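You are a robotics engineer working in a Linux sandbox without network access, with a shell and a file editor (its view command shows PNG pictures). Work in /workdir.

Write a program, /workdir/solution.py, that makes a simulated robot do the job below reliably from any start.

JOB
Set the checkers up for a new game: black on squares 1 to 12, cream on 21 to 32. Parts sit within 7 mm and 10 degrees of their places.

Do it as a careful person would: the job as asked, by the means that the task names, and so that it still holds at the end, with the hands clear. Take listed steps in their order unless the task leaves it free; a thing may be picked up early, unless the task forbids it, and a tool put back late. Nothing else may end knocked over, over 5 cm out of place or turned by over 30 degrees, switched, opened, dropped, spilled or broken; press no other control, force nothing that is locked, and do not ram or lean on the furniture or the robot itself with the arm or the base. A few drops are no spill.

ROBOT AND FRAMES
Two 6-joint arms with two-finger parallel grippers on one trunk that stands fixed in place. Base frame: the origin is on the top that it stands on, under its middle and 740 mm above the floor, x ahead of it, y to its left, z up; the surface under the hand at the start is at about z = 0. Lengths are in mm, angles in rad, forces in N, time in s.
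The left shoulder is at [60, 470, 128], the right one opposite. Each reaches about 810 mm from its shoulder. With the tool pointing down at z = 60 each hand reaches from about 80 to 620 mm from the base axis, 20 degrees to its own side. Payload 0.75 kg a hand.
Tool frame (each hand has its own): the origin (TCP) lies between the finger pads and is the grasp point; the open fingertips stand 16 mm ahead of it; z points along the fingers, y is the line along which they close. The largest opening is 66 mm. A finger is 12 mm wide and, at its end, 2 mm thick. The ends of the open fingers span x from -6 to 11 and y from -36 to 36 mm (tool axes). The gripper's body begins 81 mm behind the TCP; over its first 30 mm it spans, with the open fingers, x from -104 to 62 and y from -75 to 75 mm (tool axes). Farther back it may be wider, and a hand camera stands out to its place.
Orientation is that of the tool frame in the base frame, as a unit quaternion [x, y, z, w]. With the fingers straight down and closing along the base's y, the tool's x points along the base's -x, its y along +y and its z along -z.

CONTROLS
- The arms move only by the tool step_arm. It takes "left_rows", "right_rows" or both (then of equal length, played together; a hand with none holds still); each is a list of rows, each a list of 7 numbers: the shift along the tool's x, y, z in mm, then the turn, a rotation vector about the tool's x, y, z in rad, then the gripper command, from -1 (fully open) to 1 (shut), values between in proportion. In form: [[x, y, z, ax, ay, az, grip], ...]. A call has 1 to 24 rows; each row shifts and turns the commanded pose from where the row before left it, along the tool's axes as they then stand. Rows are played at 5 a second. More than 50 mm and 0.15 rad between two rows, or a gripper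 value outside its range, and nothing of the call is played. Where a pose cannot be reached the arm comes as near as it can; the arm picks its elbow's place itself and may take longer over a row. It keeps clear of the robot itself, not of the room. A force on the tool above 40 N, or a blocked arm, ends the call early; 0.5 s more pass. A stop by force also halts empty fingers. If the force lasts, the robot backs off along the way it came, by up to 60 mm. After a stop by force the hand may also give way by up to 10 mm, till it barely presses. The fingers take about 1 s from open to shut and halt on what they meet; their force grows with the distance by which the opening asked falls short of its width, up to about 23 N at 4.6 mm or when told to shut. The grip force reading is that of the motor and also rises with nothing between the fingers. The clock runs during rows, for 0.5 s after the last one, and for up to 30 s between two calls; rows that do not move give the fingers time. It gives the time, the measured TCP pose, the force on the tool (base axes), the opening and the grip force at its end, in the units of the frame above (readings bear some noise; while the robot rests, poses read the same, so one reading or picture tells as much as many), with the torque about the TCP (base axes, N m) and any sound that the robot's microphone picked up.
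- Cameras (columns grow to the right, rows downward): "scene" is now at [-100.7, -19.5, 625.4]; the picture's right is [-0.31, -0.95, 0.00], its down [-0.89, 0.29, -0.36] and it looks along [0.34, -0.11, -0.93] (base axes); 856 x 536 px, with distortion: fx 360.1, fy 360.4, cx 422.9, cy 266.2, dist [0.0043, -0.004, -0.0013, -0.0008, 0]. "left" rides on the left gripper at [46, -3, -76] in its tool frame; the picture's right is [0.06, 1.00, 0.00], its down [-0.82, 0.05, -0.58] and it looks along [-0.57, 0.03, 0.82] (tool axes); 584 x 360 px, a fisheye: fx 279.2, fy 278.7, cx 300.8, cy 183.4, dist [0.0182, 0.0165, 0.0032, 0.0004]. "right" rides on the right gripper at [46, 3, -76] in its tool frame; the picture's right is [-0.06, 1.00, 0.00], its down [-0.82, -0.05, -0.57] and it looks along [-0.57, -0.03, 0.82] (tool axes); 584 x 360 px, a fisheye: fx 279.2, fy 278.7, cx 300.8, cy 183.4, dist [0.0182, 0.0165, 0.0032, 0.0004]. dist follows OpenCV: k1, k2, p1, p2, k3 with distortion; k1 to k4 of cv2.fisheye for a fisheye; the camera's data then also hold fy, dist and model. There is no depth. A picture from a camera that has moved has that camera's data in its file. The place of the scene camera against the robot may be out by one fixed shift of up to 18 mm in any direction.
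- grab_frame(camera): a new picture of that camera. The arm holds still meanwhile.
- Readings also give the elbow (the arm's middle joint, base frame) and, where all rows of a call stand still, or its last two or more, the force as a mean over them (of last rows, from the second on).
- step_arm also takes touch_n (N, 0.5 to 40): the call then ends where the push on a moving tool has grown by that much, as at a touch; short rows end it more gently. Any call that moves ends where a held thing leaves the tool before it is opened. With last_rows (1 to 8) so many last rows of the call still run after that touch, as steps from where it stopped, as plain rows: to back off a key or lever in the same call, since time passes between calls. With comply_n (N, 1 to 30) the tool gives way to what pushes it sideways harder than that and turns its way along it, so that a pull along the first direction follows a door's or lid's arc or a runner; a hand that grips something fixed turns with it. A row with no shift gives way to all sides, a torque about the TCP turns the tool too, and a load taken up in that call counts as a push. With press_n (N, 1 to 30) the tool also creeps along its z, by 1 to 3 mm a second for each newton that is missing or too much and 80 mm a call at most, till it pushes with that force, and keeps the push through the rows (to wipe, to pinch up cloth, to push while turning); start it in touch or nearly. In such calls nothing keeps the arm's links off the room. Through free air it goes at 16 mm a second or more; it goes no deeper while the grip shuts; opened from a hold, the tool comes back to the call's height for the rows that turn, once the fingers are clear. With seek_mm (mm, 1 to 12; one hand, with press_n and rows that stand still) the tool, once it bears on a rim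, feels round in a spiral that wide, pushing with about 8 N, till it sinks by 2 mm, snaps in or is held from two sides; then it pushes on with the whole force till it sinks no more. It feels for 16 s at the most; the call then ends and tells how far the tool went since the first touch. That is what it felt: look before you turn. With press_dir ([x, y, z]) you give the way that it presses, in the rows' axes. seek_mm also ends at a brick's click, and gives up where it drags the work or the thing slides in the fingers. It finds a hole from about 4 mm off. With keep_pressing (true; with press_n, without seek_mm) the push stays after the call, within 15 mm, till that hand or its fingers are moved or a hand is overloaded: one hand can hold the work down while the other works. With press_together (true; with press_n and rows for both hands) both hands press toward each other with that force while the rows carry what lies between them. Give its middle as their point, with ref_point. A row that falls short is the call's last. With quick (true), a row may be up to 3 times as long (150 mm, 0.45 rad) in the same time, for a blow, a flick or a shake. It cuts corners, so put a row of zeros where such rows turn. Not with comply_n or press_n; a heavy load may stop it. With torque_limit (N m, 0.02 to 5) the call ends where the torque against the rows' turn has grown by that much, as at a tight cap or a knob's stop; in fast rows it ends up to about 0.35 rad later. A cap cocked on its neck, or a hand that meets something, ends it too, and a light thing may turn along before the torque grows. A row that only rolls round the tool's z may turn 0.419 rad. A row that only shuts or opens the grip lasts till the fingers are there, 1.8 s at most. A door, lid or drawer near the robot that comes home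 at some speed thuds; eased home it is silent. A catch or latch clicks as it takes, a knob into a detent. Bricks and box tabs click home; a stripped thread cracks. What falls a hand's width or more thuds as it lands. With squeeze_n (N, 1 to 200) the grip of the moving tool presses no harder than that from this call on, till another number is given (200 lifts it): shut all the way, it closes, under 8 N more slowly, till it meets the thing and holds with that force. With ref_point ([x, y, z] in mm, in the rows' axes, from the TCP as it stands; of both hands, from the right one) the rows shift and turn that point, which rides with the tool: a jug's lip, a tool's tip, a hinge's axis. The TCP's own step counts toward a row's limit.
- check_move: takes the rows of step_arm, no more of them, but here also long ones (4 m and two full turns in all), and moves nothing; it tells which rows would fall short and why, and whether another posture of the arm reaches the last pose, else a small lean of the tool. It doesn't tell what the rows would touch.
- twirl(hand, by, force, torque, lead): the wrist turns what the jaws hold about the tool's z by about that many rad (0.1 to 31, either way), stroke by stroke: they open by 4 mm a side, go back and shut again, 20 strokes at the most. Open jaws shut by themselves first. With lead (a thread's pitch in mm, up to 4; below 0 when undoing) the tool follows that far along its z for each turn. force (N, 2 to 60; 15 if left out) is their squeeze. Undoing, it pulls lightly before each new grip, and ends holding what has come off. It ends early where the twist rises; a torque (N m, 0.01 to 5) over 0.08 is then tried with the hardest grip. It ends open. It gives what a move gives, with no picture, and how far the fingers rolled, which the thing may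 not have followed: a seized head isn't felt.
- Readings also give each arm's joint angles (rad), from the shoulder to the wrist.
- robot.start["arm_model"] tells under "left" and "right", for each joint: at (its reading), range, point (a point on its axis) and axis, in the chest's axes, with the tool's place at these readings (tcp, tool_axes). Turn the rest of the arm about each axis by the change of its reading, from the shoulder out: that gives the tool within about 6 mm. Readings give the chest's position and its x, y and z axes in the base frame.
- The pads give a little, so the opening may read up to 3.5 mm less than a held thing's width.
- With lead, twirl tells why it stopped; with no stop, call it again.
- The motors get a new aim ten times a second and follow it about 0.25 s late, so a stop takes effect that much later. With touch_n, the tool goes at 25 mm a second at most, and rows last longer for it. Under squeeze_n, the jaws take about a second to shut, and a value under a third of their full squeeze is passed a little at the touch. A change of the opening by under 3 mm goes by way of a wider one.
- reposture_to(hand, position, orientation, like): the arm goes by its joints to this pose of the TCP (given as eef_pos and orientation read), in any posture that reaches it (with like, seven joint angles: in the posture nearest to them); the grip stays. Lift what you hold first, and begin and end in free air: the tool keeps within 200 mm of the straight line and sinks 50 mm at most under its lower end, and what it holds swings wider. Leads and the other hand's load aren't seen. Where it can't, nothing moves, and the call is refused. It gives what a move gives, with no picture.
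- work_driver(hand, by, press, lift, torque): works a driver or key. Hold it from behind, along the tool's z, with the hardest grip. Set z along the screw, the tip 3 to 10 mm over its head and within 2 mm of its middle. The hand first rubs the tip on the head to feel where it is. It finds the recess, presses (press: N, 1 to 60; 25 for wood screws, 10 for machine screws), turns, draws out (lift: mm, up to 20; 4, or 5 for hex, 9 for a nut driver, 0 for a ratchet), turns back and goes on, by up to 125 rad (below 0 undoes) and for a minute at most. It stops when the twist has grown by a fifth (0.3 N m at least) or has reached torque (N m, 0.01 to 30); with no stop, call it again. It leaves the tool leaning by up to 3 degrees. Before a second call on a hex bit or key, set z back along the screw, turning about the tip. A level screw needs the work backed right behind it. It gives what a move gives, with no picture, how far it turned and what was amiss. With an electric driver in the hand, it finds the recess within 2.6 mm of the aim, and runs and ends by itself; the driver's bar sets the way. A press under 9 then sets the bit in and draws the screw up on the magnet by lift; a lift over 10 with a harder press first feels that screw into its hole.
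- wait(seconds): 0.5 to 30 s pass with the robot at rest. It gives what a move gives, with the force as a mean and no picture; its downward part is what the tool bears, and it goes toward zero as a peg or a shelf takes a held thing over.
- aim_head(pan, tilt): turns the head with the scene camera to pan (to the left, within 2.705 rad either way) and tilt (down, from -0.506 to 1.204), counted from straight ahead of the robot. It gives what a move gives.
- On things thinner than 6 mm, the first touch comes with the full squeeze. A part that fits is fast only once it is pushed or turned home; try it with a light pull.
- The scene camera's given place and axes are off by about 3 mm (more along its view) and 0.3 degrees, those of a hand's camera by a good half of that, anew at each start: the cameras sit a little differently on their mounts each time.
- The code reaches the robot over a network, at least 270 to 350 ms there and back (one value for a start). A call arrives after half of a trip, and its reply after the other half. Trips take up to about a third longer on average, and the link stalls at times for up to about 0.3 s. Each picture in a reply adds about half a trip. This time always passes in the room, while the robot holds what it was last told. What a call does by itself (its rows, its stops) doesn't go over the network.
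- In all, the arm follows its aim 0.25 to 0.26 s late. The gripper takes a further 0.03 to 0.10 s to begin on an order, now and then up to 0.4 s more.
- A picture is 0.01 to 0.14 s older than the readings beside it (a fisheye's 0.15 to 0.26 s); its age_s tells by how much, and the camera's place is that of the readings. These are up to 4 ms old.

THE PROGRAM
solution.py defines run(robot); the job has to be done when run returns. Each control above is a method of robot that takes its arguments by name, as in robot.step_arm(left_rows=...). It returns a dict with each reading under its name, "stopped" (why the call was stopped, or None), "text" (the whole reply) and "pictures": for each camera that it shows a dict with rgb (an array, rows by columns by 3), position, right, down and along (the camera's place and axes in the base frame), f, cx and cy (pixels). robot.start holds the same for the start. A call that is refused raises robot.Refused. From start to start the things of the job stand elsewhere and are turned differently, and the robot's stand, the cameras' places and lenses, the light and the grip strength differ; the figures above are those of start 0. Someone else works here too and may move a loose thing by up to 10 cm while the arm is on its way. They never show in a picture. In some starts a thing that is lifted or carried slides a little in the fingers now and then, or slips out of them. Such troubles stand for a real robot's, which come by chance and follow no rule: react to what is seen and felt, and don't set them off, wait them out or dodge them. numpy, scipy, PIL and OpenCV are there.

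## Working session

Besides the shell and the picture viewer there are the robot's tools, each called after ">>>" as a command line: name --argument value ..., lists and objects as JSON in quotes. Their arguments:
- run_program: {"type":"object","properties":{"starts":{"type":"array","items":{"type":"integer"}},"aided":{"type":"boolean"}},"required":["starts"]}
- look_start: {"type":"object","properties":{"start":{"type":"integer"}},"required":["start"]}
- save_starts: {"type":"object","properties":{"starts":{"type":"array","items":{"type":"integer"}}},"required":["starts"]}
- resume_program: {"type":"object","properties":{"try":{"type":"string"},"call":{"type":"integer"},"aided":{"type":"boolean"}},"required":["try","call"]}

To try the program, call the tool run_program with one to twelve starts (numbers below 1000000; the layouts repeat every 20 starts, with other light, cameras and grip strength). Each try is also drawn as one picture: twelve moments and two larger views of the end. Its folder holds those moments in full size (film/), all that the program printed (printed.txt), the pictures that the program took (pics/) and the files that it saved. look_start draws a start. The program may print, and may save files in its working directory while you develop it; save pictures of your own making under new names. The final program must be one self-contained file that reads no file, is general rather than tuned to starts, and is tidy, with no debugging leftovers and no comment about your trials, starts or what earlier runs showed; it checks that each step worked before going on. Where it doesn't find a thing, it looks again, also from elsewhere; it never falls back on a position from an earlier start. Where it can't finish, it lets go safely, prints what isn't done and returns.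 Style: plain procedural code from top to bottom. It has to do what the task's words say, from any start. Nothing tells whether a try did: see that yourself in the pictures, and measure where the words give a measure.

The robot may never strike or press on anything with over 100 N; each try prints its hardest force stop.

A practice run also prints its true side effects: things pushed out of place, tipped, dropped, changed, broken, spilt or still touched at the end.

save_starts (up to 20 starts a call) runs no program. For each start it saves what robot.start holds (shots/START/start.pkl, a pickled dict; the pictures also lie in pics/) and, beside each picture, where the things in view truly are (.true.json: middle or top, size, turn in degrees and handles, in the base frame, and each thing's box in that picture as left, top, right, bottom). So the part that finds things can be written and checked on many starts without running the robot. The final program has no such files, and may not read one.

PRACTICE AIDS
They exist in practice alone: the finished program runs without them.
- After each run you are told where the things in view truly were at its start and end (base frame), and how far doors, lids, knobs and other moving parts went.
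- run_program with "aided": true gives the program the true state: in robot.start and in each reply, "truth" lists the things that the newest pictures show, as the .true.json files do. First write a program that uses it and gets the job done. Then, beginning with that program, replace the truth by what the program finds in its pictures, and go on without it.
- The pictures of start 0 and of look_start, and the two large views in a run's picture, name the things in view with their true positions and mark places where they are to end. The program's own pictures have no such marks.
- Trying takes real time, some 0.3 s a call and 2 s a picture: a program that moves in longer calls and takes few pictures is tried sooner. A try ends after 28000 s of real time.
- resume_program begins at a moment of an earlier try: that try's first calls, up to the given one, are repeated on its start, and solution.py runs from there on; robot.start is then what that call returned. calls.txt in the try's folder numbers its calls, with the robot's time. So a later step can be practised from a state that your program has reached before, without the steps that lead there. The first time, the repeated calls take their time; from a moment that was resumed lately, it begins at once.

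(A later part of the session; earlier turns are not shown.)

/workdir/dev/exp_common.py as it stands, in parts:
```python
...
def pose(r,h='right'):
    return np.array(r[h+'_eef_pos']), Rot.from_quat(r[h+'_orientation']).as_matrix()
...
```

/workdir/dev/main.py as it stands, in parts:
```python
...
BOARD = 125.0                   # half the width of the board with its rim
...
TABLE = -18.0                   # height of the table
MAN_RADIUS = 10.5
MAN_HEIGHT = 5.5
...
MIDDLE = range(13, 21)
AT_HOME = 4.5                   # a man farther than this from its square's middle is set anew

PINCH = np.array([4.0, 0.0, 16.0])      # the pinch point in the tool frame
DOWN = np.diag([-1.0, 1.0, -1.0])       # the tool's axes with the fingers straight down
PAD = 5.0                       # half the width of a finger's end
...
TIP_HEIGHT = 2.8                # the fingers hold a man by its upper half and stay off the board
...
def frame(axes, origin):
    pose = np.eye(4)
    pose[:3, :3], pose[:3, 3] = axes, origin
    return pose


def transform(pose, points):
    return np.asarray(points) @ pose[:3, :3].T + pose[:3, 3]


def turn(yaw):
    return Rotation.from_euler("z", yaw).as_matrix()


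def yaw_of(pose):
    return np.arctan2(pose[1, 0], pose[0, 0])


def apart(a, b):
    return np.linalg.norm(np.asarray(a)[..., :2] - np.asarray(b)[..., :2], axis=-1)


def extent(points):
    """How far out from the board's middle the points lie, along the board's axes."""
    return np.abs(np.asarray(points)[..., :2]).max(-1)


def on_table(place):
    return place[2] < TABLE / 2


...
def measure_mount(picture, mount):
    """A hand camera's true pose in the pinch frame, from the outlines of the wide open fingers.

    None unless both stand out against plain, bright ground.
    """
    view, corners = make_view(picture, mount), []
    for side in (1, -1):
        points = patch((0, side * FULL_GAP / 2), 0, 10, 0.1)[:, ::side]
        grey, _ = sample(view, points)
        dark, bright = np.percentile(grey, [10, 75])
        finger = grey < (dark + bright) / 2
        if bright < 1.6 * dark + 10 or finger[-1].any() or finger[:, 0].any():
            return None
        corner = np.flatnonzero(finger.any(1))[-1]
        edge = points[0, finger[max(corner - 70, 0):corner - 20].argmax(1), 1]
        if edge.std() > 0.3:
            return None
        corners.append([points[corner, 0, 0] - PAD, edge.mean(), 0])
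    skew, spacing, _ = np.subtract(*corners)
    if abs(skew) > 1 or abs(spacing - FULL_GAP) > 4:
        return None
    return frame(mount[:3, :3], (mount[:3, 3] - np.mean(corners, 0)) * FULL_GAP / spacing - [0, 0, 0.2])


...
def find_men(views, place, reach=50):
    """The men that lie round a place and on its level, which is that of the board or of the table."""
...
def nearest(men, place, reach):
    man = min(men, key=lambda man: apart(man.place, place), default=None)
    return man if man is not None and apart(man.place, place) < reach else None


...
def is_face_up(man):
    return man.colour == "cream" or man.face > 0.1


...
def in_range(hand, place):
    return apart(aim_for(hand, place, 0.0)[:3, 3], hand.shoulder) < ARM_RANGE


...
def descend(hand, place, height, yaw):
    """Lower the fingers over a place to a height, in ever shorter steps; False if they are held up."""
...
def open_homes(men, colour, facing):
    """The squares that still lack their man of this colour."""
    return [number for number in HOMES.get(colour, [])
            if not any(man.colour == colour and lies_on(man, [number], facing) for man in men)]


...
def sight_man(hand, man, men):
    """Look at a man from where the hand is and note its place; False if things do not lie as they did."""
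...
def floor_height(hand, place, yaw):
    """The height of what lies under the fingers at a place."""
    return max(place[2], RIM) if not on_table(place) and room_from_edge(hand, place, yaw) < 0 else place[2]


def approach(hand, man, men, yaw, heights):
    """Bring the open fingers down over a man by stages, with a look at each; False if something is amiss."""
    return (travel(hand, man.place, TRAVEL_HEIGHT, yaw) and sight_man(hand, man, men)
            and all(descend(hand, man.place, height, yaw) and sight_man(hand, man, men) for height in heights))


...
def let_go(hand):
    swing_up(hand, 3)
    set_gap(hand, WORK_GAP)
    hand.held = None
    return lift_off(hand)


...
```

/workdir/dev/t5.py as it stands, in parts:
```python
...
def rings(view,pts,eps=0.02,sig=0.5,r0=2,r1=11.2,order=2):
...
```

```bash
cd /workdir; sed -n 330,640p dev/main.py
```

```text
    return [other for other in men if other is not man]


def is_face_up(man):
    return man.colour == "cream" or man.face > 0.1


def note_stacked(views, men):
    """Raise the places of those men that lie on top of another, as their parallax tells."""
    sightings = [(view.pose[:3, 3], find_men([view], np.zeros(3), BOARD + 5)) for view in views]
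    for man in men:
        terms, shown = [], []
        for camera, seen in sightings:
            slope = (man.place - camera)[:2] / (camera[2] - MAN_HEIGHT)
            found = nearest(seen, man.place, 8)
            if found and np.hypot(*slope) < 1:
                terms += [[1, 0, slope[0]], [0, 1, slope[1]]]
                shown += [*found.place[:2]]
        if len(terms) >= 4:
            x, y, z = np.linalg.lstsq(terms, shown, rcond=None)[0]
            if z > MAN_HEIGHT / 2:
                man.place = np.array([x, y, MAN_HEIGHT])


def find_on_edge(views, men, facing):
    """The men that stand on their edges, told by sharp outlines where the board with the other men has none.

    They, like all that are not face up, have no colour.
    """
    pitch = 0.6
    points = patch((0, 0), 0, BOARD - 3, pitch)
    cell = np.floor(points[..., :2] / SQUARE)
    local = facing * (points[..., :2] - SQUARE * (cell + 0.5))
    number = (cell.sum(-1) % 2 == 1) & (local[..., 0] > -1.5) & (local[..., 1] > 1.5)
    plain = (np.abs(local) < SQUARE / 2 - 2.5) & (np.abs(points[..., :2]) < FIELD) & ~number[..., None]
    edges, total = 0, 1e-9
    for view in views:
        grey, weight = sample_from_above(view, points, 9)
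        slopes = np.stack(np.gradient(cv2.GaussianBlur(np.log(grey + 20), (0, 0), 1), pitch), -1)
        edge = np.clip(np.linalg.norm(slopes * plain, axis=-1) / 0.08 - 1, 0, 1)
        camera = view.pose[:3, 3]
        for man in men:
            top = camera + (man.place - camera) * camera[2] / (camera[2] - man.place[2] - MAN_HEIGHT)
            ends = [[round(end[i] / pitch) + len(points) // 2 for i in (1, 0)] for end in (man.place, top)]
            cv2.line(edge, *ends, 0, round(2 * (MAN_RADIUS + 3) / pitch))
        edges, total = edges + weight * edge, total + weight
    radius = apart(patch((0, 0), 0, 17, pitch), (0, 0))
    area = cv2.filter2D(edges / total, -1, np.select([radius < 12.5, radius < 17], [1, -1]) * pitch ** 2)
    found = []
    while area.max() > 70:
        distance = apart(points, points.reshape(-1, 3)[area.argmax()])
        found.append(SimpleNamespace(place=points[(distance < 8) & (area > 0.9 * area.max())].mean(0), colour=None))
        area[distance < 2 * MAN_RADIUS] = 0
    return found


def find_bare_spots(views, men):
    """Places on the table beside the board where nothing lies."""
    spots = [turn(k * np.pi / 2) @ [BOARD + 45, along, TABLE] for k in range(4) for along in (-100, -50, 0, 50, 100)]

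    def is_bare(view, spot):
        grey, seen = sample(view, patch(spot, TABLE, 25, 2))
        dark, bright = np.percentile(grey, [1, 99])
        return seen.all() and dark > max(0.75 * bright, 0.5 * np.percentile(view.grey, 90))

    return [spot for spot in spots if not nearest(men, spot, 45) and any(is_bare(view, spot) for view in views)]


# ---------------------------------------------------------------- moving a hand

def tool_pose(reply, side):
    """The pinch frame in the base frame, as the motors read it."""
    tool = frame(Rotation.from_quat(reply[side + "_orientation"]).as_matrix(), reply[side + "_eef_pos"])
    return tool @ frame(np.eye(3), PINCH)


def new_hand(robot, side):
    """A hand's state: its commanded (aim) and read poses, and the error (twist, shift) of the readings."""
    read = tool_pose(robot.start, side)
    return SimpleNamespace(
        robot=robot, side=side, aim=read, read=read, twist=np.eye(3), shift=np.zeros(3),
        shoulder=np.add(robot.start["chest position"], robot.start["arm_model"][side]["point"][1]),
        asked_gap=FULL_GAP, gap=FULL_GAP, push=0.0, held=None, grip_height=None, attempt=None, failures=[],
        board=None, facing=None, bare_spots=[], mount=None,
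        nominal_mount=np.linalg.inv(read) @ camera_pose(robot.start["pictures"][side]))


def true_pose(hand):
    """The pinch frame in the board frame."""
    return np.linalg.inv(hand.board) @ frame(hand.twist @ hand.read[:3, :3], hand.read[:3, 3] + hand.shift)


def tip_height(hand):
    corners = [[x, y * (hand.gap / 2 + 1), 0] for x in (-PAD, PAD) for y in (-1, 1)]
    return transform(true_pose(hand), corners)[:, 2].min()


def hand_axes(hand, yaw):
    """In the board frame, the axes of a hand that points down and is turned by yaw from the robot's x."""
    return turn(yaw - yaw_of(hand.board)) @ DOWN


def aim_for(hand, place, yaw):
    pose = hand.board @ frame(hand_axes(hand, yaw), place)
    return frame(hand.twist.T @ pose[:3, :3], pose[:3, 3] - hand.shift)


def rows_to(hand, goal, stride):
    """The rows of a straight way from the hand's aim to the goal; the wrist turns through its middle position."""
    start, goal = (pose @ frame(np.eye(3), -PINCH) for pose in (hand.aim, goal))
    middle = frame(turn((yaw_of(start[:3, :3] @ DOWN) + yaw_of(goal[:3, :3] @ DOWN)) / 2) @ DOWN, (start + goal)[:3, 3] / 2)
    poses = [start, middle, goal] if start[:3, 0] @ goal[:3, 0] < 0 else [start, goal]
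    rows = []
    for a, b in zip(poses, poses[1:]):
        spin = Rotation.from_matrix(a[:3, :3].T @ b[:3, :3]).as_rotvec()
        way = (b - a)[:3, 3] @ a[:3, :3]
        n = int(max(1, np.ceil(np.linalg.norm(way) / stride), np.ceil(np.linalg.norm(spin) / 0.14)))
        rows += [[*(way @ Rotation.from_rotvec(spin * i / n).as_matrix() / n), *(spin / n)] for i in range(n)]
    return rows


def with_grip(hand, rows):
    return [[*map(float, row), 1 - 2 * hand.asked_gap / FULL_GAP] for row in rows]


def in_range(hand, place):
    return apart(aim_for(hand, place, 0.0)[:3, 3], hand.shoulder) < ARM_RANGE


def within_reach(hand, goal):
    rows = with_grip(hand, rows_to(hand, goal, 50))[:24]
    return hand.side + " hand would fall short" not in hand.robot.check_move(**{hand.side + "_rows": rows})


def drive(hand, goal, stride=30, **options):
    """Move the hand's aim to the goal; False if the move was stopped or fell short."""
    rows = with_grip(hand, rows_to(hand, goal, stride) + [np.zeros(6)])
    for i in range(0, len(rows), 24):
        reply = hand.robot.step_arm(**{hand.side + "_rows": rows[i:i + 24]}, squeeze_n=SQUEEZE, **options)
        hand.read, hand.gap = tool_pose(reply, hand.side), reply[hand.side + "_finger_gap"]
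        hand.push = reply[hand.side + "_contact_force"][2]
        if reply["stopped"] or hand.side + " hand out of reach" in reply["text"]:
            hand.aim = hand.read
            return False
    hand.aim = goal
    return True


def nudge(hand, step, stride=5, **options):
    """Shift the hand's aim by a step in the board frame."""
    return drive(hand, frame(hand.aim[:3, :3], hand.aim[:3, 3] + hand.board[:3, :3] @ step), stride, **options)


def swing_up(hand, height):
    """Lift the aim by the shoulder joint alone.

    In a straight lift the wrist would turn while the shoulder still sticks, and drag the fingers sideways.
    """
    arm = hand.aim[:3, 3] - hand.shoulder
    swing = Rotation.from_rotvec(np.cross(arm, [0, 0, height]) / apart(arm, (0, 0)) ** 2).as_matrix()
    return drive(hand, frame(swing @ hand.aim[:3, :3], hand.shoulder + swing @ arm), 10)


def set_gap(hand, gap):
    hand.asked_gap = gap
    return drive(hand, hand.aim)


def rise(hand, height):
    """Lift the aim straight up to a height over the board, if it lies lower."""
    short = height - (hand.aim[2, 3] + hand.shift[2] - hand.board[2, 3])
    return short < 1 or nudge(hand, [0, 0, short], 10)


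def travel(hand, place, height, yaw=0.0):
    """Go, clear of all men, to a height over a place."""
    return rise(hand, TRAVEL_HEIGHT) and drive(hand, aim_for(hand, [*place[:2], height], yaw))


def descend(hand, place, height, yaw):
    """Lower the fingers over a place to a height, in ever shorter steps; False if they are held up."""
    for _ in range(12):
        above = tip_height(hand) - height
        if above < 0.6 or hand.push > 15:
            break
        step = max(0.7 * above, min(above, 1.5))
        across = (place - true_pose(hand)[:3, 3])[:2] * (tip_height(hand) - place[2] > MAN_HEIGHT)
        goal = frame(aim_for(hand, place, yaw)[:3, :3], hand.aim[:3, 3] + hand.board[:3, :3] @ [*across, -step])
        if not drive(hand, goal, 5):
            return False
    return tip_height(hand) - height < 1


def lift_off(hand):
    return swing_up(hand, 20) and rise(hand, TRAVEL_HEIGHT)


def withdraw(hand):
    """Take the hand to its own side, out of the way of the other one and of the head camera."""
    rest = np.array([330, 430 if hand.side == "left" else -430, 235])
    drive(hand, frame(hand.aim[:3, :3], [*hand.aim[:2, 3], max(hand.aim[2, 3], 120)]))
    drive(hand, frame(DOWN, rest))


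# ---------------------------------------------------------------- looking

def grab(robot, camera):
    return robot.grab_frame(camera=camera)["pictures"][camera]


def look(hand, leeway=18):
    """A hand picture, with the readings' error taken from the grid in it; None if the board is not where it was.

    Beside the board, where little of the grid may show, the readings stand in for it.
    """
    picture = grab(hand.robot, hand.side)
    hand.read = camera_pose(picture) @ np.linalg.inv(hand.nominal_mount)
    expected = true_pose(hand)
    view = make_view(picture, expected @ hand.mount, hand.mount, hand.gap)
    if edges_in_sight(view) >= 60:
        if lock_on(view, leeway, 7.5, 10):
            found = hand.board @ view.pose @ np.linalg.inv(hand.mount)
            shift = found[:3, 3] - hand.read[:3, 3]
            if np.linalg.norm(shift - hand.shift) < 1.2 * leeway:
                hand.twist, hand.shift = found[:3, :3] @ hand.read[:3, :3].T, shift
                return view
        if extent(expected[:3, 3]) < FIELD + 5:
            return None
    return make_view(picture, expected @ hand.mount, hand.mount, hand.gap)


def head_view(robot):
    """A view of the head camera that is locked on the board, for which it looks about if need be; else None."""
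    guess = frame(np.eye(3), [300, 0, -TABLE])
    for head in (None, (0.0, 1.1), (-0.6, 1.1), (0.6, 1.1), (0.0, 0.8)):
        if head:
            robot.aim_head(pan=head[0], tilt=head[1])
        picture = grab(robot, "scene")
        view = make_view(picture, np.linalg.inv(guess) @ camera_pose(picture))
        if lock_on(view, 450, 90, 2000):
            return view
    return None


def find_board(hand):
    """Tell a withdrawn hand anew where the board lies in the base frame; False if it is not to be seen."""
    view = head_view(hand.robot)
    if view is None:
        return False
    board = camera_pose(view.picture) @ np.linalg.inv(view.pose)
    hand.board, hand.twist, hand.shift = frame(turn(yaw_of(board)), [*board[:2, 3], -TABLE]), np.eye(3), np.zeros(3)
    return True


def calibrate(hand):
    """Measure where the hand's camera sits, over bare table; False if no such spot was found."""
    for x, y in ((110, 0), (110, -50), (110, 50), (140, -25), (0, -230), (0, 230), (60, -240), (60, 240)):
        place = [x, y, 110] @ hand.board[:3, :3]
        if hand.mount is None and within_reach(hand, aim_for(hand, place, 0.0)) and travel(hand, place, 110):
            hand.mount = measure_mount(grab(hand.robot, hand.side), hand.nominal_mount)
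    return hand.mount is not None


def views_from(hand, places, height, leeway):
    """Views from places given along the robot's axes from the board's middle; None if the board has moved."""
    views = []
    for x, y in places:
        place = [x, y, height] @ hand.board[:3, :3]
        if within_reach(hand, aim_for(hand, place, 0.0)) and travel(hand, place, height):
            views.append(look(hand, leeway))
            if views[-1] is None:
                return None
    return views


def inspect(hand, men, doubtful):
    """The men as they are after a close look at a doubtful one; None if the board has moved."""
    travel(hand, doubtful.place + [20, 0, 0] @ hand.board[:3, :3], 45)
    view = look(hand)
    if view is None:
        return None
    others = without(men, doubtful)
    seen = [man for man in find_men([view], doubtful.place) if man.strength > 0.33 and not nearest(others, man.place, 6)]
    man = nearest(seen, doubtful.place, 10) or nearest(find_on_edge([view], others, hand.facing), doubtful.place, 15)
    if man and man.colour and not is_face_up(man):
        man.colour = None
    return others + [man] if man else others


def survey(hand):
    """All men on and round the board, and the one in the hand; None if the board has moved."""
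    lift_off(hand)
    if not (hand.held and is_holding(hand)):
        hand.held = None
        set_gap(hand, FULL_GAP)
    high = views_from(hand, [(-100, 0)], 200, 60)
    low = high and views_from(hand, [(-75, 55), (-5, 55), (65, 55), (65, -55), (-5, -55), (-75, -55)], 85, 18)
    if not low:
        return None
    men = find_men(low, np.zeros(3), BOARD + 5)
    note_stacked(low, [man for man in men if len(failed_yaws(hand, man.place)) < 2])
    hand.facing = read_facing(low, men)
    doubtful = [man for man in men if man.strength < 0.33 or (man.colour == "black" and man.face < 0.18)]
    on_edge = find_on_edge(low, men, hand.facing)
    men += on_edge
    for man in on_edge + doubtful:
        men = inspect(hand, men, man)
        if men is None:
            return None
    men += find_men(high + low, np.array([0, 0, TABLE]), 260)
    hand.bare_spots = find_bare_spots(high + low, men)
```

```bash
cd /workdir; sed -n 640,930p dev/main.py; cat dev/debug.py
```

```text
    hand.bare_spots = find_bare_spots(high + low, men)
    return men + [hand.held] if hand.held else men


def search_table(hand, men):
    """The men that the head camera sees on the table, beside those that are known."""
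    withdraw(hand)
    hand.robot.aim_head(pan=0.0, tilt=1.1)
    view = head_view(hand.robot)
    seen = find_men([view], np.array([0, 0, TABLE]), 420) if view else []
    return [man for man in seen if man.strength > 0.33 and not nearest(men, man.place, 15)]


# ---------------------------------------------------------------- choosing

def footprint(hand, place, yaw, height):
    """The ground that the fingers sweep as they shut round a place, at a height above their ends."""
    x = np.linspace(-PAD - 0.15 * height, PAD + 0.25 * height, 5)
    y = np.linspace(MAN_RADIUS, WORK_GAP / 2 + 2 + 0.3 * height, 5)
    points = np.stack(np.meshgrid(x, [*y, *-y], [0]), -1).reshape(-1, 3)
    return transform(frame(hand_axes(hand, yaw), place), points)


def room_from_men(hand, place, yaw, others):
    fingers = footprint(hand, place, yaw, MAN_HEIGHT)
    return min((apart(fingers, man.place).min() - MAN_RADIUS for man in others), default=np.inf)


def room_from_edge(hand, place, yaw):
    """On the table, the fingers' distance from the board's wall; on the board, that from its rim."""
    if on_table(place):
        return extent(footprint(hand, place, yaw, RIM - TABLE)).min() - BOARD
    return FIELD - extent(footprint(hand, place, yaw, RIM)).max()


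def failed_yaws(hand, place):
    """The hand's turn in each attempt at a place that failed."""
    return [yaw for there, yaw in hand.failures if apart(there, place) < 8]


def choose_yaw(hand, place, others):
    """The turn of the hand that leaves the fingers most room and keeps the board in view; None if out of reach."""
    def merit(yaw):
        inward = hand_axes(hand, yaw)[:2, 0] @ place[:2] / FIELD
        edge = np.clip(room_from_edge(hand, place, yaw), -20 if on_table(place) else -1, 6)
        repeats = sum(abs(yaw - failed) < 0.4 for failed in failed_yaws(hand, place) if failed is not None)
        return min(room_from_men(hand, place, yaw, others), 8) + edge + 0.3 * inward - abs(yaw) - 2 * repeats

    yaws = sorted(np.radians(np.arange(-90, 91, 15)), key=merit, reverse=True)
    yaw = next((yaw for yaw in yaws if within_reach(hand, aim_for(hand, place, yaw))), None)
    hand.attempt = place, yaw
    return yaw


def lies_on(man, numbers, facing):
    """Whether a man lies flat on one of these squares."""
    return man.place[2] == 0 and any(apart(man.place, square_centre(number, facing)) < AT_HOME for number in numbers)


def open_homes(men, colour, facing):
    """The squares that still lack their man of this colour."""
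    return [number for number in HOMES.get(colour, [])
            if not any(man.colour == colour and lies_on(man, [number], facing) for man in men)]


def strays(men, facing):
    """The men on the board that are not at home."""
    return [man for man in men if not on_table(man.place) and not lies_on(man, HOMES.get(man.colour, []), facing)]


def places_for(hand, man, men):
    """Where a man could usefully go, as (rank, place): home if it can, else out of the way."""
    homes = [square_centre(number, hand.facing) for number in open_homes(without(men, man), man.colour, hand.facing)]
    if on_table(man.place) and man is not hand.held:
        rivals = [stray for stray in strays(men, hand.facing)
                  if stray.colour == man.colour and len(failed_yaws(hand, stray.place)) < ATTEMPTS]
        rank = 2 - man.strength + max(0, BOARD + MAN_RADIUS + 10 - extent(man.place)) / 20 + (not in_range(hand, man.place))
        return [(rank, place) for place in homes] if len(homes) > len(rivals) else []
    if not homes:
        return [(-1, place) for place in hand.bare_spots]
    places = [(-1 if man.place[2] > 0 else 0, place) for place in homes]
    if man is hand.held or not lies_on(man, MIDDLE, hand.facing):
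        places += [(4, square_centre(number, hand.facing)) for number in MIDDLE]
    return places


def next_move(hand, men):
    """A man and the place to set it on; None if nothing is left that can be done."""
    moves = []
    for man in [hand.held] if hand.held else strays(men, hand.facing) + [man for man in men if on_table(man.place)]:
        for rank, place in places_for(hand, man, men):
            failures = [len(failed_yaws(hand, place)), 0 if hand.held else len(failed_yaws(hand, man.place))]
            if max(failures) < ATTEMPTS and not nearest(without(men, man), place, 2 * MAN_RADIUS + 2):
                moves.append((rank + 0.6 * sum(failures) + apart(man.place, place) / 1000, man, place))
    return min(moves, key=lambda move: move[0])[1:] if moves else None


# ---------------------------------------------------------------- moving a man

def is_holding(hand):
    return 1.5 < hand.gap < 2.3 * MAN_RADIUS


def as_expected(seen, men, place):
    """Whether no man has turned up near a place since the board was looked over."""
    return all(nearest(men, man.place, 6) for man in seen if apart(man.place, place) < 36 and man.strength > 0.35)


def sight_man(hand, man, men):
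    """Look at a man from where the hand is and note its place; False if things do not lie as they did."""
    view = look(hand)
    if view is None or man.colour is None:
        return view is not None
    seen = find_men([view], man.place)
    found = nearest(seen, man.place, 20 if on_table(man.place) else 8)
    if found is None or found.colour != man.colour:
        return False
    man.place, man.face = np.append(found.place[:2], man.place[2]), found.face
    return as_expected(seen, men, man.place)


def floor_height(hand, place, yaw):
    """The height of what lies under the fingers at a place."""
    return max(place[2], RIM) if not on_table(place) and room_from_edge(hand, place, yaw) < 0 else place[2]


def approach(hand, man, men, yaw, heights):
    """Bring the open fingers down over a man by stages, with a look at each; False if something is amiss."""
    return (travel(hand, man.place, TRAVEL_HEIGHT, yaw) and sight_man(hand, man, men)
            and all(descend(hand, man.place, height, yaw) and sight_man(hand, man, men) for height in heights))


def pick_up(hand, man, men):
    """Take a man into the fingers and lift it; False if that did not work."""
    yaw = choose_yaw(hand, man.place, without(men, man))
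    if yaw is None:
        return False
    hand.asked_gap = WORK_GAP
    if on_table(man.place):
        if not (approach(hand, man, men, yaw, [5, TABLE + 9]) and is_face_up(man) and descend(hand, man.place, TABLE + 5, yaw)):
            return False
        nudge(hand, [0, 0, -12], 1, touch_n=6)
    else:
        if not (approach(hand, man, men, yaw, [man.place[2] + MAN_HEIGHT + 3])
                and descend(hand, man.place, floor_height(hand, man.place, yaw) + TIP_HEIGHT, yaw)):
            return False
        swing_up(hand, 3)
    set_gap(hand, 0)
    if not is_holding(hand):
        set_gap(hand, WORK_GAP)
        return False
    hand.held, hand.grip_height = man, true_pose(hand)[2, 3] - man.place[2]
    return lift_off(hand) and is_holding(hand)


def held_offset(hand, view, before):
    """Where the held man's middle lies in the pinch frame; as before if its rings do not show."""
    points = patch((0, 0), np.clip(hand.grip_height - MAN_HEIGHT, -MAN_HEIGHT, -2), 20, 0.4)
    man = nearest(find_rings([make_view(view.picture, hand.mount)], points, 0.05), (0, 0), 9)
    return before if man is None else man.place * [1, 1, 0]


def let_go(hand):
    swing_up(hand, 3)
    set_gap(hand, WORK_GAP)
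    hand.held = None
    return lift_off(hand)


def put_down(hand, place, men):
    """Set the held man on a place and see that it lies there; False if that did not work."""
    man, others = hand.held, without(men, hand.held)
    yaw = choose_yaw(hand, place, others)
    if yaw is None:
        return False
    axes = hand_axes(hand, yaw)
    view = travel(hand, place - 20 * axes[:, 0], TRAVEL_HEIGHT, yaw) and look(hand)
    if not (view and is_holding(hand) and as_expected(find_men([view], place), others, place)):
        return False
    offset = held_offset(hand, view, np.zeros(3))
    spot = place - axes @ offset
    view = travel(hand, spot, TRAVEL_HEIGHT, yaw) and descend(hand, spot, place[2] + MAN_HEIGHT + 3, yaw) and look(hand)
    if not (view and is_holding(hand)):
        return False
    spot = place - axes @ held_offset(hand, view, offset)
    if not descend(hand, spot, max(floor_height(hand, place, yaw) + TIP_HEIGHT, place[2] + hand.grip_height + 0.3), yaw):
        return False
    man.place = place
    return let_go(hand) and sight_man(hand, man, men)


def fetch(helper, hand, man, men):
    """Have the other hand bring a man that is out of range to a bare spot beside the board; False if that did not work."""
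    hand.attempt = man.place, None
    withdraw(hand)
    if not find_board(helper):
        return False
    spots = [spot for spot in hand.bare_spots if in_range(hand, spot) and in_range(helper, spot)]
    if not spots or not in_range(helper, man.place):
        return False
    spot = min(spots, key=lambda spot: apart(spot, man.place))
    side = np.sign(helper.shoulder[1])
    done = (calibrate(helper) and views_from(helper, [(-100, 150 * side), (-60, 110 * side)], 100, 45)
            and pick_up(helper, man, men) and put_down(helper, spot, men))
    leave(helper)
    return done


def leave(hand):
    """Withdraw a hand, and first set down what it holds where that was taken from."""
    if hand.held and is_holding(hand):
        travel(hand, hand.held.place, TRAVEL_HEIGHT)
        descend(hand, hand.held.place, hand.held.place[2] + TIP_HEIGHT, 0.0)
        let_go(hand)
    lift_off(hand)
    withdraw(hand)


# ---------------------------------------------------------------- the job

def whats_left(men, facing):
    """What is not done, in words; empty if the board is set up."""
    left = ["square %d lacks its %s man" % (number, colour) for colour in HOMES for number in open_homes(men, colour, facing)]
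    return "; ".join(left + ["a man is astray on the board" for _ in strays(men, facing)])


def set_up(hand, helper):
    """Move men till the board is set up; returns what is not done, in words."""
    men, left = None, "the board could not be looked over"
    for _ in range(80):
        fresh = men is None
        if fresh:
            men = survey(hand)
        if men is None:
            withdraw(hand)
            if not find_board(hand):
                return "the board is no longer to be seen"
            continue
        left = whats_left(men, hand.facing)
        move = next_move(hand, men)
        if fresh and left and not move and not hand.held:
            men += search_table(hand, men)
            move = next_move(hand, men)
        if fresh and not move:
            return left
        if not move or (on_table(move[0].place) and not fresh):
            men = None
            continue
        man, place = move
        if hand.held or in_range(hand, man.place) or not on_table(man.place):
            done = (hand.held or pick_up(hand, man, men)) and put_down(hand, place, men)
        else:
            done = fetch(helper, hand, man, men)
        if not done:
            hand.failures.append(hand.attempt)
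            men = None
    return left or "the board was not checked at the end"


def run(robot):
    hand, helper = new_hand(robot, "right"), new_hand(robot, "left")
    withdraw(helper)
    withdraw(hand)
    if not find_board(hand):
        print("Not done: the board is not to be seen.")
        return
    if hand.board[1, 3] > 0:
        helper.board = hand.board
        hand, helper = helper, hand
    left = set_up(hand, helper) if calibrate(hand) else "the hand's camera does not show the fingers"
    leave(hand)
    print("Not done: %s." % left if left else "The checkers are set up.")


# ======== debugging wrapper (development only)
import pickle, time, traceback
np.set_printoptions(suppress=True, precision=1, linewidth=200)
LOG=[]; TXT=[]; DEPTH=[0]; NCALL=[0]
def say(*a):
    TXT.append('%3d '%NCALL[0]+'  '*DEPTH[0]+' '.join(str(x) for x in a))
def fm(m):
    return None if m is None else '%s(%.1f,%.1f,%.0f|%.2f,%.2f)'%((m.colour or 'X')[0],*m.place,getattr(m,'strength',0),getattr(m,'face',0))
def fa(x):
    if isinstance(x,SimpleNamespace):
        if hasattr(x,'colour'): return fm(x)
        if hasattr(x,'picture'): return 'view'
        return ''
    if isinstance(x,(list,tuple)) and len(x) and isinstance(x[0],SimpleNamespace): return '['+' '.join(fa(i) for i in x)+']'
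    if isinstance(x,(float,np.floating)): return '%.2f'%x
    if isinstance(x,np.ndarray) and x.shape==(4,4): return 'pose%s'%x[:3,3]
    return str(x)
def wrapf(name,enter=False,args=True):
    f=globals()[name]
    def g(*a,**k):
        s=' '.join(fa(x) for x in a if not (isinstance(x,list) and len(x)>5)) if args else ''
        if enter: say('>',name,s)
        DEPTH[0]+=enter
        try: r=f(*a,**k)
        finally: DEPTH[0]-=enter
        say('<' if enter else '',name,'' if enter else s,'=',fa(r))
        return r
    globals()[name]=g
for n in ('survey','pick_up','put_down','sight_man','descend','inspect','fetch','search_table'): wrapf(n,True)
for n in ('next_move','choose_yaw','held_offset','find_board','calibrate','as_expected','find_on_edge','whats_left'): wrapf(n)
wrapf('measure_mount',args=False)
_fm=find_men
def find_men(views,place,reach=50):
    r=_fm(views,place,reach)
    if reach==50 or len(views)>1: say('find_men',place,'=',fa(r))
    return r
_bs=find_bare_spots
def find_bare_spots(*a):
    r=_bs(*a); say('bare',' '.join('%.0f,%.0f'%tuple(p[:2]) for p in r)); return r
_drive=drive
def drive(hand,goal,stride=30,**o):
    a=hand.aim; r=_drive(hand,goal,stride,**o)
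    if hand.board is not None:
        P=true_pose(hand); tilt=np.degrees(P[:2,2])
        say('drive',(goal-a)[:3,3],'-> at',P[:3,3],'tip %.1f'%tip_height(hand),'lag',(hand.read-hand.aim)[:3,3],'tilt',tilt,'gap %.1f'%hand.gap,'push %.1f'%hand.push,'' if r else 'STOPPED')
    return r
_look=look
def look(hand,*a):
    old=hand.shift; v=_look(hand,*a); pic=LAST[0]
    vv=v or make_view(pic,true_pose(hand)@hand.mount,hand.mount,hand.gap)
    say('look #%d'%len(LOG),'LOST' if v is None else '','n',edges_in_sight(vv),'at',true_pose(hand)[:3,3],'tip %.1f'%tip_height(hand),'dshift',hand.shift-old,'twist',np.degrees(Rotation.from_matrix(hand.twist).as_rotvec()))
    LOG.append(dict(pic=pic,pose=vv.pose,ok=v is not None,mount=hand.mount,gap=hand.gap,board=hand.board,call=NCALL[0]))
    return v
LAST=[None]
class Spy:
    def __init__(s,r): s.r=r; s.start=r.start; s.Refused=r.Refused
    def __getattr__(s,n):
        f=getattr(s.r,n)
        def g(**k):
            NCALL[0]+=1
            out=f(**k)
            if n=='grab_frame': LAST[0]=out['pictures'][k['camera']]
            if out.get('stopped'): say('!! stopped:',out['stopped'])
            if 'out of reach' in out.get('text','') and n=='step_arm': say('!! short',[l for l in out['text'].split('\n') if 'out of reach' in l])
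            if n=='check_move' and 'short' in out['text']: say('!! check',out['text'][:200].replace('\n',' | '))
            for key in out:
                if 'sound' in key or 'heard' in key: say('!!',key,out[key])
            return out
        return g
_run=run
def run(robot):
    try: _run(Spy(robot))
    except Exception: print(traceback.format_exc()[-900:])
    open('trace.txt','w').write('\n'.join(TXT)+'\n')
    pickle.dump([{k:v for k,v in l.items() if k!='pic'}|{'pic':{k:(cv2.imencode('.jpg',v,[1,97])[1] if k=='rgb' else v) for k,v in l['pic'].items()}} for l in LOG],open('log.pkl','wb'))
    print('calls',NCALL[0],'surveys',sum('> survey' in t for t in TXT),'picks',sum('> pick_up' in t for t in TXT),'fails',sum(t.endswith('= False') and ('< pick_up' in t or '< put_down' in t) for t in TXT),'cpu %.0f'%time.process_time())
```

View /workdir/start0/pics/000_scene.png

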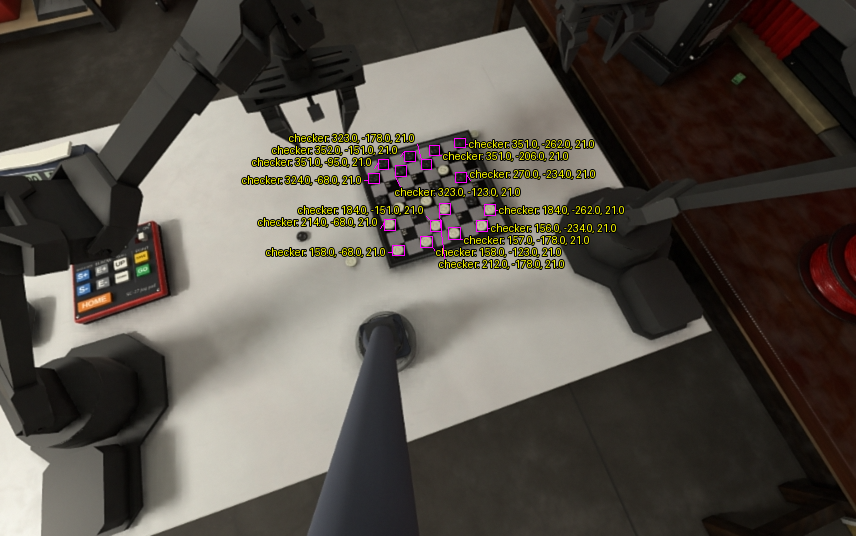

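```bash
cd /workdir; ls runs | tail -40; cat dev/sum.py; cat dev/story.py; cat dev/scramble.py dev/exp5.py; du -sh runs; df -h /workdir | tail -1
```

```text
021_start0
021_start11
021_start14
021_start5
021_start8
022_start41
022_start42
022_start44
022_start46
022_start52
022_start56
023_start3
023_start44
024_start44
025_start3
025_start44
026_start41
026_start56
027_start60
027_start64
027_start65
027_start67
027_start69
027_start73
027_start74
027_start79
028_start69
028_start73
028_start79
029_start0
029_start14
029_start5
029_start52
029_start56
030_start10
030_start11
030_start3
030_start5
030_start56
030_start67
import sys,glob,re
import numpy as np
for d in sorted(sum([glob.glob('runs/'+a+'*') for a in sys.argv[1:]],[])):
    try: T=open(d+'/trace.txt').read().split('\n')
    except Exception as e: print(d,e); continue
    print('==',d,open(d+'/printed.txt').read().strip().replace('\n',' | ')[-300:])
    N=[0]
    def show(t):
        N[0]+=1
        if N[0]<=14: print("  ",t[:130])
    kicks=[];tip=None;errs=[];tgt=None;last=None
    for t in T:
        m=re.search(r'drive \[0\. 0\. 0\.\].*tip (-?[\d.]+).*gap (1\d|2[0-2])\.',t)
        if m: tip=float(m.group(1))
        m=re.search(r'dshift \[([^\]]*)\]',t)
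        if m:
            v=[float(x) for x in m.group(1).split()]
            if tip is not None: kicks.append('%.1f:%.0f'%(tip,np.hypot(*v[:2]))); tip=None
            elif max(map(abs,v))>10 and ' n 3' not in t: show(t)
        m=re.search(r'> put_down +\[([^\]]*)\]',t)
        if m: tgt=[float(x) for x in m.group(1).split()]
        m=re.search(r'as_expected.*\] \[([^\]]*)\] = ',t)
        if m: last=[float(x) for x in m.group(1).split()]
        if '< put_down  = True' in t: errs.append('%.1f'%np.hypot(last[0]-tgt[0],last[1]-tgt[1]))
        if re.search(r'LOST|= False|!!|= None',t) and 'changed by as much' not in t and 'next_move' not in t and 'check right' not in t and 'measure_mount' not in t: show(t)
    print('   kicks',' '.join(kicks),'| err',' '.join(errs))
import sys,re
for r in sys.argv[1:]:
    print('==',r)
    T=open(f'runs/{r}/trace.txt').read().split('\n'); out=[]; on=not any('SCRAMBLED' in t for t in T); why=''
    for t in T:
        if 'SCRAMBLED' in t: on=True
        if not on: continue
        n=t.split()[0] if t.split() else ''
        m=re.search(r'next_move\s*= \[(\S+) \[([^\]]*)\]',t)
        if m: out.append('\n%s %s->%s'%(n,m.group(1).split('|')[0]+')',','.join('%.0f'%float(x) for x in m.group(2).split()))); why=''
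        if 'LOST' in t: why+=' LOST'
        if 'left the tool' in t: why+=' slip'
        if '< descend  = F' in t: why+=' descend'
        if re.search('as_expected.*False',t): why+=' unexpected'
        if '< sight_man  = F' in t: why+=' sight'
        if 'gap 0.0' in t and 'empty' not in why: why+=' empty'
        if 'force on the tool passed' in t: why+=' 40N'
        m=re.search(r'< (pick_up|put_down|fetch) += (False|None|\[\])',t)
        if m: out.append(' FAIL %s:%s'%(m.group(1),why))
        if '> fetch' in t: out.append(' fetch')
        if '> survey' in t: out.append(' S')
        if '< search_table' in t: out.append(' search'+t.split('=')[1])
    print(''.join(out)[:3500])

def tip_out(hand,man,men,spot,roll,height=85):
    if not pick_up(hand,man,men):
        set_gap(hand,WORK_GAP); lift_off(hand); hand.held=None; return False
    travel(hand,spot,height+15)
    g=aim_for(hand,[*spot[:2],height],0.0); g[:3,:3]=g[:3,:3]@Rotation.from_rotvec([roll,0,0]).as_matrix()
    if not within_reach(hand,g): say('no reach')
    drive(hand,g); set_gap(hand,FULL_GAP); hand.held=None
    g=g.copy(); g[:3,3]-=45*g[:3,2]; drive(hand,g)
    drive(hand,aim_for(hand,[*spot[:2],110],0.0))
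    return True

_set_up=set_up
def set_up(hand,helper):
    men=survey(hand)
    rng=np.random.default_rng(int(abs(hand.shift[0])*1000))
    for n in (21,19):
        man=nearest(men,square_centre(n,hand.facing),8)
        spot=np.array([rng.uniform(-50,50),rng.uniform(-50,50),0])
        tip_out(hand,man,men,spot,-rng.uniform(1.45,1.65))
        men=survey(hand)
    say('SCRAMBLED')
    return _set_up(hand,helper)
2.1G	runs
/dev/vda        252G  3.7G   78G   5% /
```

```bash
cd /workdir; cp dev/main.py dev/main_v2.py; python - <<'EOF'
s=open('dev/main.py').read()
def rep(a,b,n=1):
    global s
    assert s.count(a)==n,(a,s.count(a))
    s=s.replace(a,b)

rep('''    return man.colour == "cream" or man.face > 0.1
''','''    return man.colour == "cream" or man.face > (0.17 if on_table(man.place) else 0.1)
''')

rep('''        corner = np.flatnonzero(finger.any(1))[-1]
        edge = points[0, finger[max(corner - 70, 0):corner - 20].argmax(1), 1]
        if edge.std() > 0.3:
''','''        corner = max(np.flatnonzero(finger.any(1))[-1], 70)
        edge = points[0, finger[corner - 70:corner - 20].argmax(1), 1]
        if edge.std() > 0.3:
''')
rep('''board=None, facing=None, bare_spots=[], mount=None,''','''board=None, facing=None, bare_spots=[], set_aside=[], mount=None,''')
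rep('''        rank = 2 - man.strength + max(0, BOARD + MAN_RADIUS + 10 - extent(man.place)) / 20 + (not in_range(hand, man.place))
''','''        cramped = max(0, BOARD + MAN_RADIUS + 10 - extent(man.place)) / 20
        suspect = any(apart(spot, man.place) < 30 for spot in hand.set_aside)
        rank = 2 - man.strength + cramped + (not in_range(hand, man.place)) + 2 * suspect
''')
rep('''    man.place = place
    return let_go(hand) and sight_man(hand, man, men)
''','''    man.place = place
    if man.colour is None:
        hand.set_aside.append(place)
    return let_go(hand) and sight_man(hand, man, men)
''')
rep('''def fetch(helper, hand, man, men):
''','''def needs_helper(hand, helper, man):
    """Whether a man lies on the table out of the hand's range, and nearer to the other one."""
    there = transform(hand.board, man.place)
    nearer = apart(there, helper.shoulder) < apart(there, hand.shoulder)
    return on_table(man.place) and not in_range(hand, man.place) and nearer


def fetch(helper, hand, man, men):
''')
rep('''    if not spots or not in_range(helper, man.place):
''','''    if not spots:
''')
rep('''        if hand.held or in_range(hand, man.place) or not on_table(man.place):
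''','''        if hand.held or not needs_helper(hand, helper, man):
''')
open('dev/main.py','w').write(s)
EOF
awk 'length>120{print FILENAME": "FNR": "length}' dev/main.py | wc -l; awk 'length>120{print FNR": "$0}' dev/main.py; python -m pyflakes dev/main.py 2>&1 | head
```

```text
11
98:     return SimpleNamespace(picture=picture, grey=picture["rgb"].mean(2, dtype=np.float32), pose=pose, mount=mount, gap=gap)
129:     fingers = (ahead > 0.2 * beside - PAD - 3) & (beside > np.maximum(ahead - PAD, 0) * (0.04 + 0.0064 * view.gap) - 1.5)
214:         offset = offsets[k] + pitch * np.clip((before - after) / np.minimum(before - 2 * peak + after, -1e-6) / 2, -1, 1)
308:             shade = np.percentile(blend[covered & (distance < 8)], 30) / np.percentile(blend[covered & (distance < 30)] + 1, 85)
310:             men.append(SimpleNamespace(place=top - [0, 0, MAN_HEIGHT], colour=colour, strength=rings.max(), face=face[distance < 1].mean()))
440:     middle = frame(turn((yaw_of(start[:3, :3] @ DOWN) + yaw_of(goal[:3, :3] @ DOWN)) / 2) @ DOWN, (start + goal)[:3, 3] / 2)
612:     seen = [man for man in find_men([view], doubtful.place) if man.strength > 0.33 and not nearest(others, man.place, 6)]
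781:         if not (approach(hand, man, men, yaw, [5, TABLE + 9]) and is_face_up(man) and descend(hand, man.place, TABLE + 5, yaw)):
827:     if not descend(hand, spot, max(floor_height(hand, place, yaw) + TIP_HEIGHT, place[2] + hand.grip_height + 0.3), yaw):
843:     """Have the other hand bring a man that is out of range to a bare spot beside the board; False if that did not work."""
873:     left = ["square %d lacks its %s man" % (number, colour) for colour in HOMES for number in open_homes(men, colour, facing)]
python3.13: No module named pyflakes
```

```bash
cd /workdir; ls runs/027_start60 runs/027_start60/film; ls runs/027_start60/pics | head -8; ls runs/027_start60/pics | wc -l; ls runs/027_start60/pics | tail -4; cat runs/027_start60/pics/$(ls runs/027_start60/pics | grep json | tail -1); cat dev/lv.py dev/t15.py; cat dev/rel.py; tail -5 runs/027_start60/calls.txt | cut -c1-250
```

```text
runs/027_start60:
calls.txt
film
film.png
log.pkl
pics
printed.txt
solution.py
trace.txt

runs/027_start60/film:
00_0s.png
01_19s.png
02_53s.png
03_78s.png
04_103s.png
05_132s.png
06_177s.png
07_223s.png
08_279s.png
09_345s.png
10_455s.png
11_547s.png
000_left.json
000_left.png
000_right.json
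000_right.png
000_scene.json
000_scene.png
006_scene.json
006_scene.png
160
425_right.json
425_right.png
428_right.json
428_right.png
{"position": [142.5, -215.4, 193.2], "right": [0.0784, 0.9964, -0.0308], "down": [0.8145, -0.0463, 0.5782], "along": [0.5748, -0.0704, -0.8152], "f": 279.2, "cx": 300.8, "cy": 183.4, "fy": 278.7, "dist": [0.0182, 0.0165, 0.0032, 0.0004], "model": "fisheye", "age_s": 0.209}import sys,time; sys.path.insert(0,'dev')
from main import *; from mont import *
import pickle
np.set_printoptions(suppress=True,precision=2,linewidth=200)
def load(run):
    L=pickle.load(open(f'runs/{run}/log.pkl','rb'))
    for l in L:
        if l['pic']['rgb'].ndim<3: l['pic']['rgb']=cv2.imdecode(l['pic']['rgb'],1)
    return L
def V(l): return make_view(l['pic'],l['pose'],l['mount'],l['gap'])
def rect(l,centre=(0,0),z=5.5,reach=130,pitch=0.6,mask=True):
    v=V(l); ch=[]
    for c in (2,1,0):
        v.grey=l['pic']['rgb'][...,c].astype(np.float32); g,seen=sample(v,patch(centre,z,reach,pitch)); ch.append(g)
    im=np.clip(np.stack(ch,-1),0,255).astype(np.uint8)
    if mask: im[~seen]//=3
    return im[::-1,::-1].copy()
exec(open('dev/lv.py').read())
def fuse(Ls,z=5.5,reach=135,pitch=0.35):
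    pts=patch((0,0),z,reach,pitch); acc=0; tot=1e-9
    for l in Ls:
        v=V(l); ch=[]
        for c in (2,1,0):
            v.grey=l['pic']['rgb'][...,c].astype(np.float32); g,seen=sample(v,pts); ch.append(g)
        s=v.pose[:3,3]-pts; w=seen*(s[...,2]**2/(s**2).sum(-1))**16
        acc=acc+w[...,None]*np.stack(ch,-1); tot=tot+w
    return np.clip(acc/tot[...,None],0,255).astype(np.uint8)[::-1,::-1].copy()
if __name__=='__main__':
    A=load('017_start3'); B=load('017_start10')
    a=[]
    for l in A[17:]:
        v=V(l)
        if not l['ok']:
            if not lock_on(v,90,10,10): continue
            l['pose']=v.pose
        a.append(l)
    mont([fuse(a),fuse(B[20:26])],2,'pics/m.png',1,0.7)
import sys,glob,re
import numpy as np
np.set_printoptions(suppress=True,precision=1,linewidth=200)
vec=lambda s:np.array([float(x) for x in s.split()])
rows=[]
for d in sorted(sum([glob.glob('runs/'+a+'*') for a in sys.argv[1:]],[])):
    T=open(d+'/trace.txt').read().split('\n'); prev=None; rel=None
    for t in T:
        m=re.search(r'choose_yaw.*= (-?[\d.]+)',t)
        if m: yaw=float(m.group(1))
        m=re.search(r'> put_down +\[([^\]]*)\]',t)
        if m: tgt=vec(m.group(1))
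        m=re.search(r'> descend +\[([^\]]*)\]',t)
        if m: spot=vec(m.group(1))
        m=re.search(r'drive \[([^\]]*)\] -> at \[([^\]]*)\] tip (-?[\d.]+) .* gap ([\d.]+) push (-?[\d.]+)',t)
        if m:
            cur=(vec(m.group(2)),float(m.group(3)),float(m.group(4)),float(m.group(5)))
            if prev and not vec(m.group(1)).any() and prev[2]>30 and 15<cur[2]<23: grip=cur[1]
            if prev and not vec(m.group(1)).any() and prev[2]<23 and 30<cur[2]<45: rel=(prev,cur)
            prev=cur
        m=re.search(r'dshift \[([^\]]*)\]',t)
        if m: ds=vec(m.group(1))
        m=re.search(r'as_expected.*\] \[([^\]]*)\] = ',t)
        if m: last=vec(m.group(1))
        if '< put_down  = True' in t:
            e=(last-tgt)[:2]; rows.append((np.hypot(*e),d[5:],e,(rel[0][0]-spot)[:2],(rel[1][0]-rel[0][0])[:2],ds[:2],grip,rel[0][1],yaw))
rows.sort(key=lambda r:-r[0])
print('n',len(rows),'rms %.2f'%np.sqrt(np.mean([r[0]**2 for r in rows])))
for r in rows[:7]: print('%.1f %s err %s hand off %s moved on opening %s dshift %s grip %.1f release %.1f yaw %.1f'%r)
383 530.2 s step_arm
384 530.6 s grab_frame
385 542.0 s step_arm
386 543.3 s step_arm
387 546.5 s step_arm
```

```bash
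cd /workdir; python - <<'EOF'
s=open('dev/main.py').read()
def rep(a,b,n=1):
    global s
    assert s.count(a)==n,(a,s.count(a))
    s=s.replace(a,b)
rep('''    return SimpleNamespace(picture=picture, grey=picture["rgb"].mean(2, dtype=np.float32), pose=pose, mount=mount, gap=gap)
''','''    grey = picture["rgb"].mean(2, dtype=np.float32)
    return SimpleNamespace(picture=picture, grey=grey, pose=pose, mount=mount, gap=gap)
''')
rep('''    fingers = (ahead > 0.2 * beside - PAD - 3) & (beside > np.maximum(ahead - PAD, 0) * (0.04 + 0.0064 * view.gap) - 1.5)
''','''    inner_edge = np.maximum(ahead - PAD, 0) * (0.04 + 0.0064 * view.gap) - 1.5
    fingers = (ahead > 0.2 * beside - PAD - 3) & (beside > inner_edge)
''')
rep('''        offset = offsets[k] + pitch * np.clip((before - after) / np.minimum(before - 2 * peak + after, -1e-6) / 2, -1, 1)
''','''        bend = np.minimum(before - 2 * peak + after, -1e-6)
        offset = offsets[k] + pitch * np.clip((before - after) / bend / 2, -1, 1)
''')
rep('''            shade = np.percentile(blend[covered & (distance < 8)], 30) / np.percentile(blend[covered & (distance < 30)] + 1, 85)
''','''            ground = np.percentile(blend[covered & (distance < 30)] + 1, 85)
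            shade = np.percentile(blend[covered & (distance < 8)], 30) / ground
''')
rep('''            men.append(SimpleNamespace(place=top - [0, 0, MAN_HEIGHT], colour=colour, strength=rings.max(), face=face[distance < 1].mean()))
''','''            men.append(SimpleNamespace(place=top - [0, 0, MAN_HEIGHT], colour=colour,
                                       strength=rings.max(), face=face[distance < 1].mean()))
''')
rep('''    middle = frame(turn((yaw_of(start[:3, :3] @ DOWN) + yaw_of(goal[:3, :3] @ DOWN)) / 2) @ DOWN, (start + goal)[:3, 3] / 2)
''','''    yaw = np.mean([yaw_of(pose[:3, :3] @ DOWN) for pose in (start, goal)])
    middle = frame(turn(yaw) @ DOWN, (start + goal)[:3, 3] / 2)
''')
rep('''    seen = [man for man in find_men([view], doubtful.place) if man.strength > 0.33 and not nearest(others, man.place, 6)]
''','''    seen = [man for man in find_men([view], doubtful.place)
            if man.strength > CLEAR and not nearest(others, man.place, 6)]
''')
rep('''man.strength < 0.33 or''','''man.strength < CLEAR or''')
rep('''if man.strength > 0.33 and not nearest(men, man.place, 15)''','''if man.strength > CLEAR and not nearest(men, man.place, 15)''')
rep('''AT_HOME = 4.5                   # a man farther than this from its square's middle is set anew
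''','''AT_HOME = 4.5                   # a man farther than this from its square's middle is set anew
CLEAR = 0.33                    # rings that show more strongly than this leave no doubt of a man
''')
rep('''        if not (approach(hand, man, men, yaw, [5, TABLE + 9]) and is_face_up(man) and descend(hand, man.place, TABLE + 5, yaw)):
''','''        if not (approach(hand, man, men, yaw, [5, TABLE + 9]) and is_face_up(man)
                and descend(hand, man.place, TABLE + 5, yaw)):
''')
rep('''    if not descend(hand, spot, max(floor_height(hand, place, yaw) + TIP_HEIGHT, place[2] + hand.grip_height + 0.3), yaw):
''','''    height = max(floor_height(hand, place, yaw) + TIP_HEIGHT, place[2] + hand.grip_height + 0.3)
    if not descend(hand, spot, height, yaw):
''')
rep('''    """Have the other hand bring a man that is out of range to a bare spot beside the board; False if that did not work."""
''','''    """Have the other hand bring a far man to a bare spot beside the board; False if that did not work."""
''')
rep('''    left = ["square %d lacks its %s man" % (number, colour) for colour in HOMES for number in open_homes(men, colour, facing)]
''','''    left = ["square %d lacks its %s man" % (number, colour)
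            for colour in HOMES for number in open_homes(men, colour, facing)]
''')
open('dev/main.py','w').write(s)
EOF
awk 'length>120{print FNR": "$0}' dev/main.py; sed -n '/^def run/,$p' dev/main.py; grep -n "Refused" -r dev/*.py | head -3; grep -il "refused" runs/*/trace.txt runs/*/printed.txt 2>/dev/null | head
```

```text
def run(robot):
    hand, helper = new_hand(robot, "right"), new_hand(robot, "left")
    withdraw(helper)
    withdraw(hand)
    if not find_board(hand):
        print("Not done: the board is not to be seen.")
        return
    if hand.board[1, 3] > 0:
        helper.board = hand.board
        hand, helper = helper, hand
    left = set_up(hand, helper) if calibrate(hand) else "the hand's camera does not show the fingers"
    leave(hand)
    print("Not done: %s." % left if left else "The checkers are set up.")
dev/debug.py:58:    def __init__(s,r): s.r=r; s.start=r.start; s.Refused=r.Refused
runs/003_start11/printed.txt
```

```bash
cd /workdir; grep -i "refused" runs/003_start11/printed.txt | cut -c1-300 | head -5; cat dev/mont.py; cat dev/push.py | head -50
```

```text
['Refused', 'start']
import sys, cv2, numpy as np
def mont(ims,cols,out,scale=1,gamma=1.0):
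    ims=[cv2.resize(i,None,fx=scale,fy=scale,interpolation=cv2.INTER_CUBIC) if scale!=1 else i for i in ims]
    h=max(i.shape[0] for i in ims); w=max(i.shape[1] for i in ims)
    rows=(len(ims)+cols-1)//cols
    M=np.zeros((rows*h,cols*w,3),np.uint8)
    for k,i in enumerate(ims):
        if i.ndim==2: i=cv2.cvtColor(i,cv2.COLOR_GRAY2BGR)
        if gamma!=1: i=(255*(i/255.)**gamma).astype(np.uint8)
        M[k//cols*h:k//cols*h+i.shape[0],k%cols*w:k%cols*w+i.shape[1]]=i
    cv2.imwrite(out,M)
import sys,re,glob,numpy as np
np.set_printoptions(suppress=True,precision=1,linewidth=200)
for f in sorted(sum([glob.glob('runs/'+a+'*/trace.txt') for a in sys.argv[1:]],[])):
    Z=[]
    for t in open(f):
        m=re.search(r'drive \[([^\]]*)\].*tip (-?[\d.]+) lag \[([^\]]*)\].*gap ([\d.]+) push (-?[\d.]+)',t)
        if m:
            d=[float(x) for x in m.group(1).split()]; l=[float(x) for x in m.group(3).split()]
            Z.append(d+l+[float(m.group(i)) for i in (2,4,5)])
    Z=np.array(Z); s=(Z[:,2]<0)&(np.hypot(Z[:,0],Z[:,1])<6)&(np.hypot(Z[:,3],Z[:,4])<12)
    hi=s&(Z[:,6]>6); lo=s&(Z[:,6]<=6)
    print(f[5:-10],'free push',np.percentile(Z[hi,8],[0,50,100]),'lag',np.percentile(Z[hi,5],[0,50,100]),'low push',np.sort(Z[lo,8])[-6:],'lag',np.sort(Z[lo,5])[-3:])
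```

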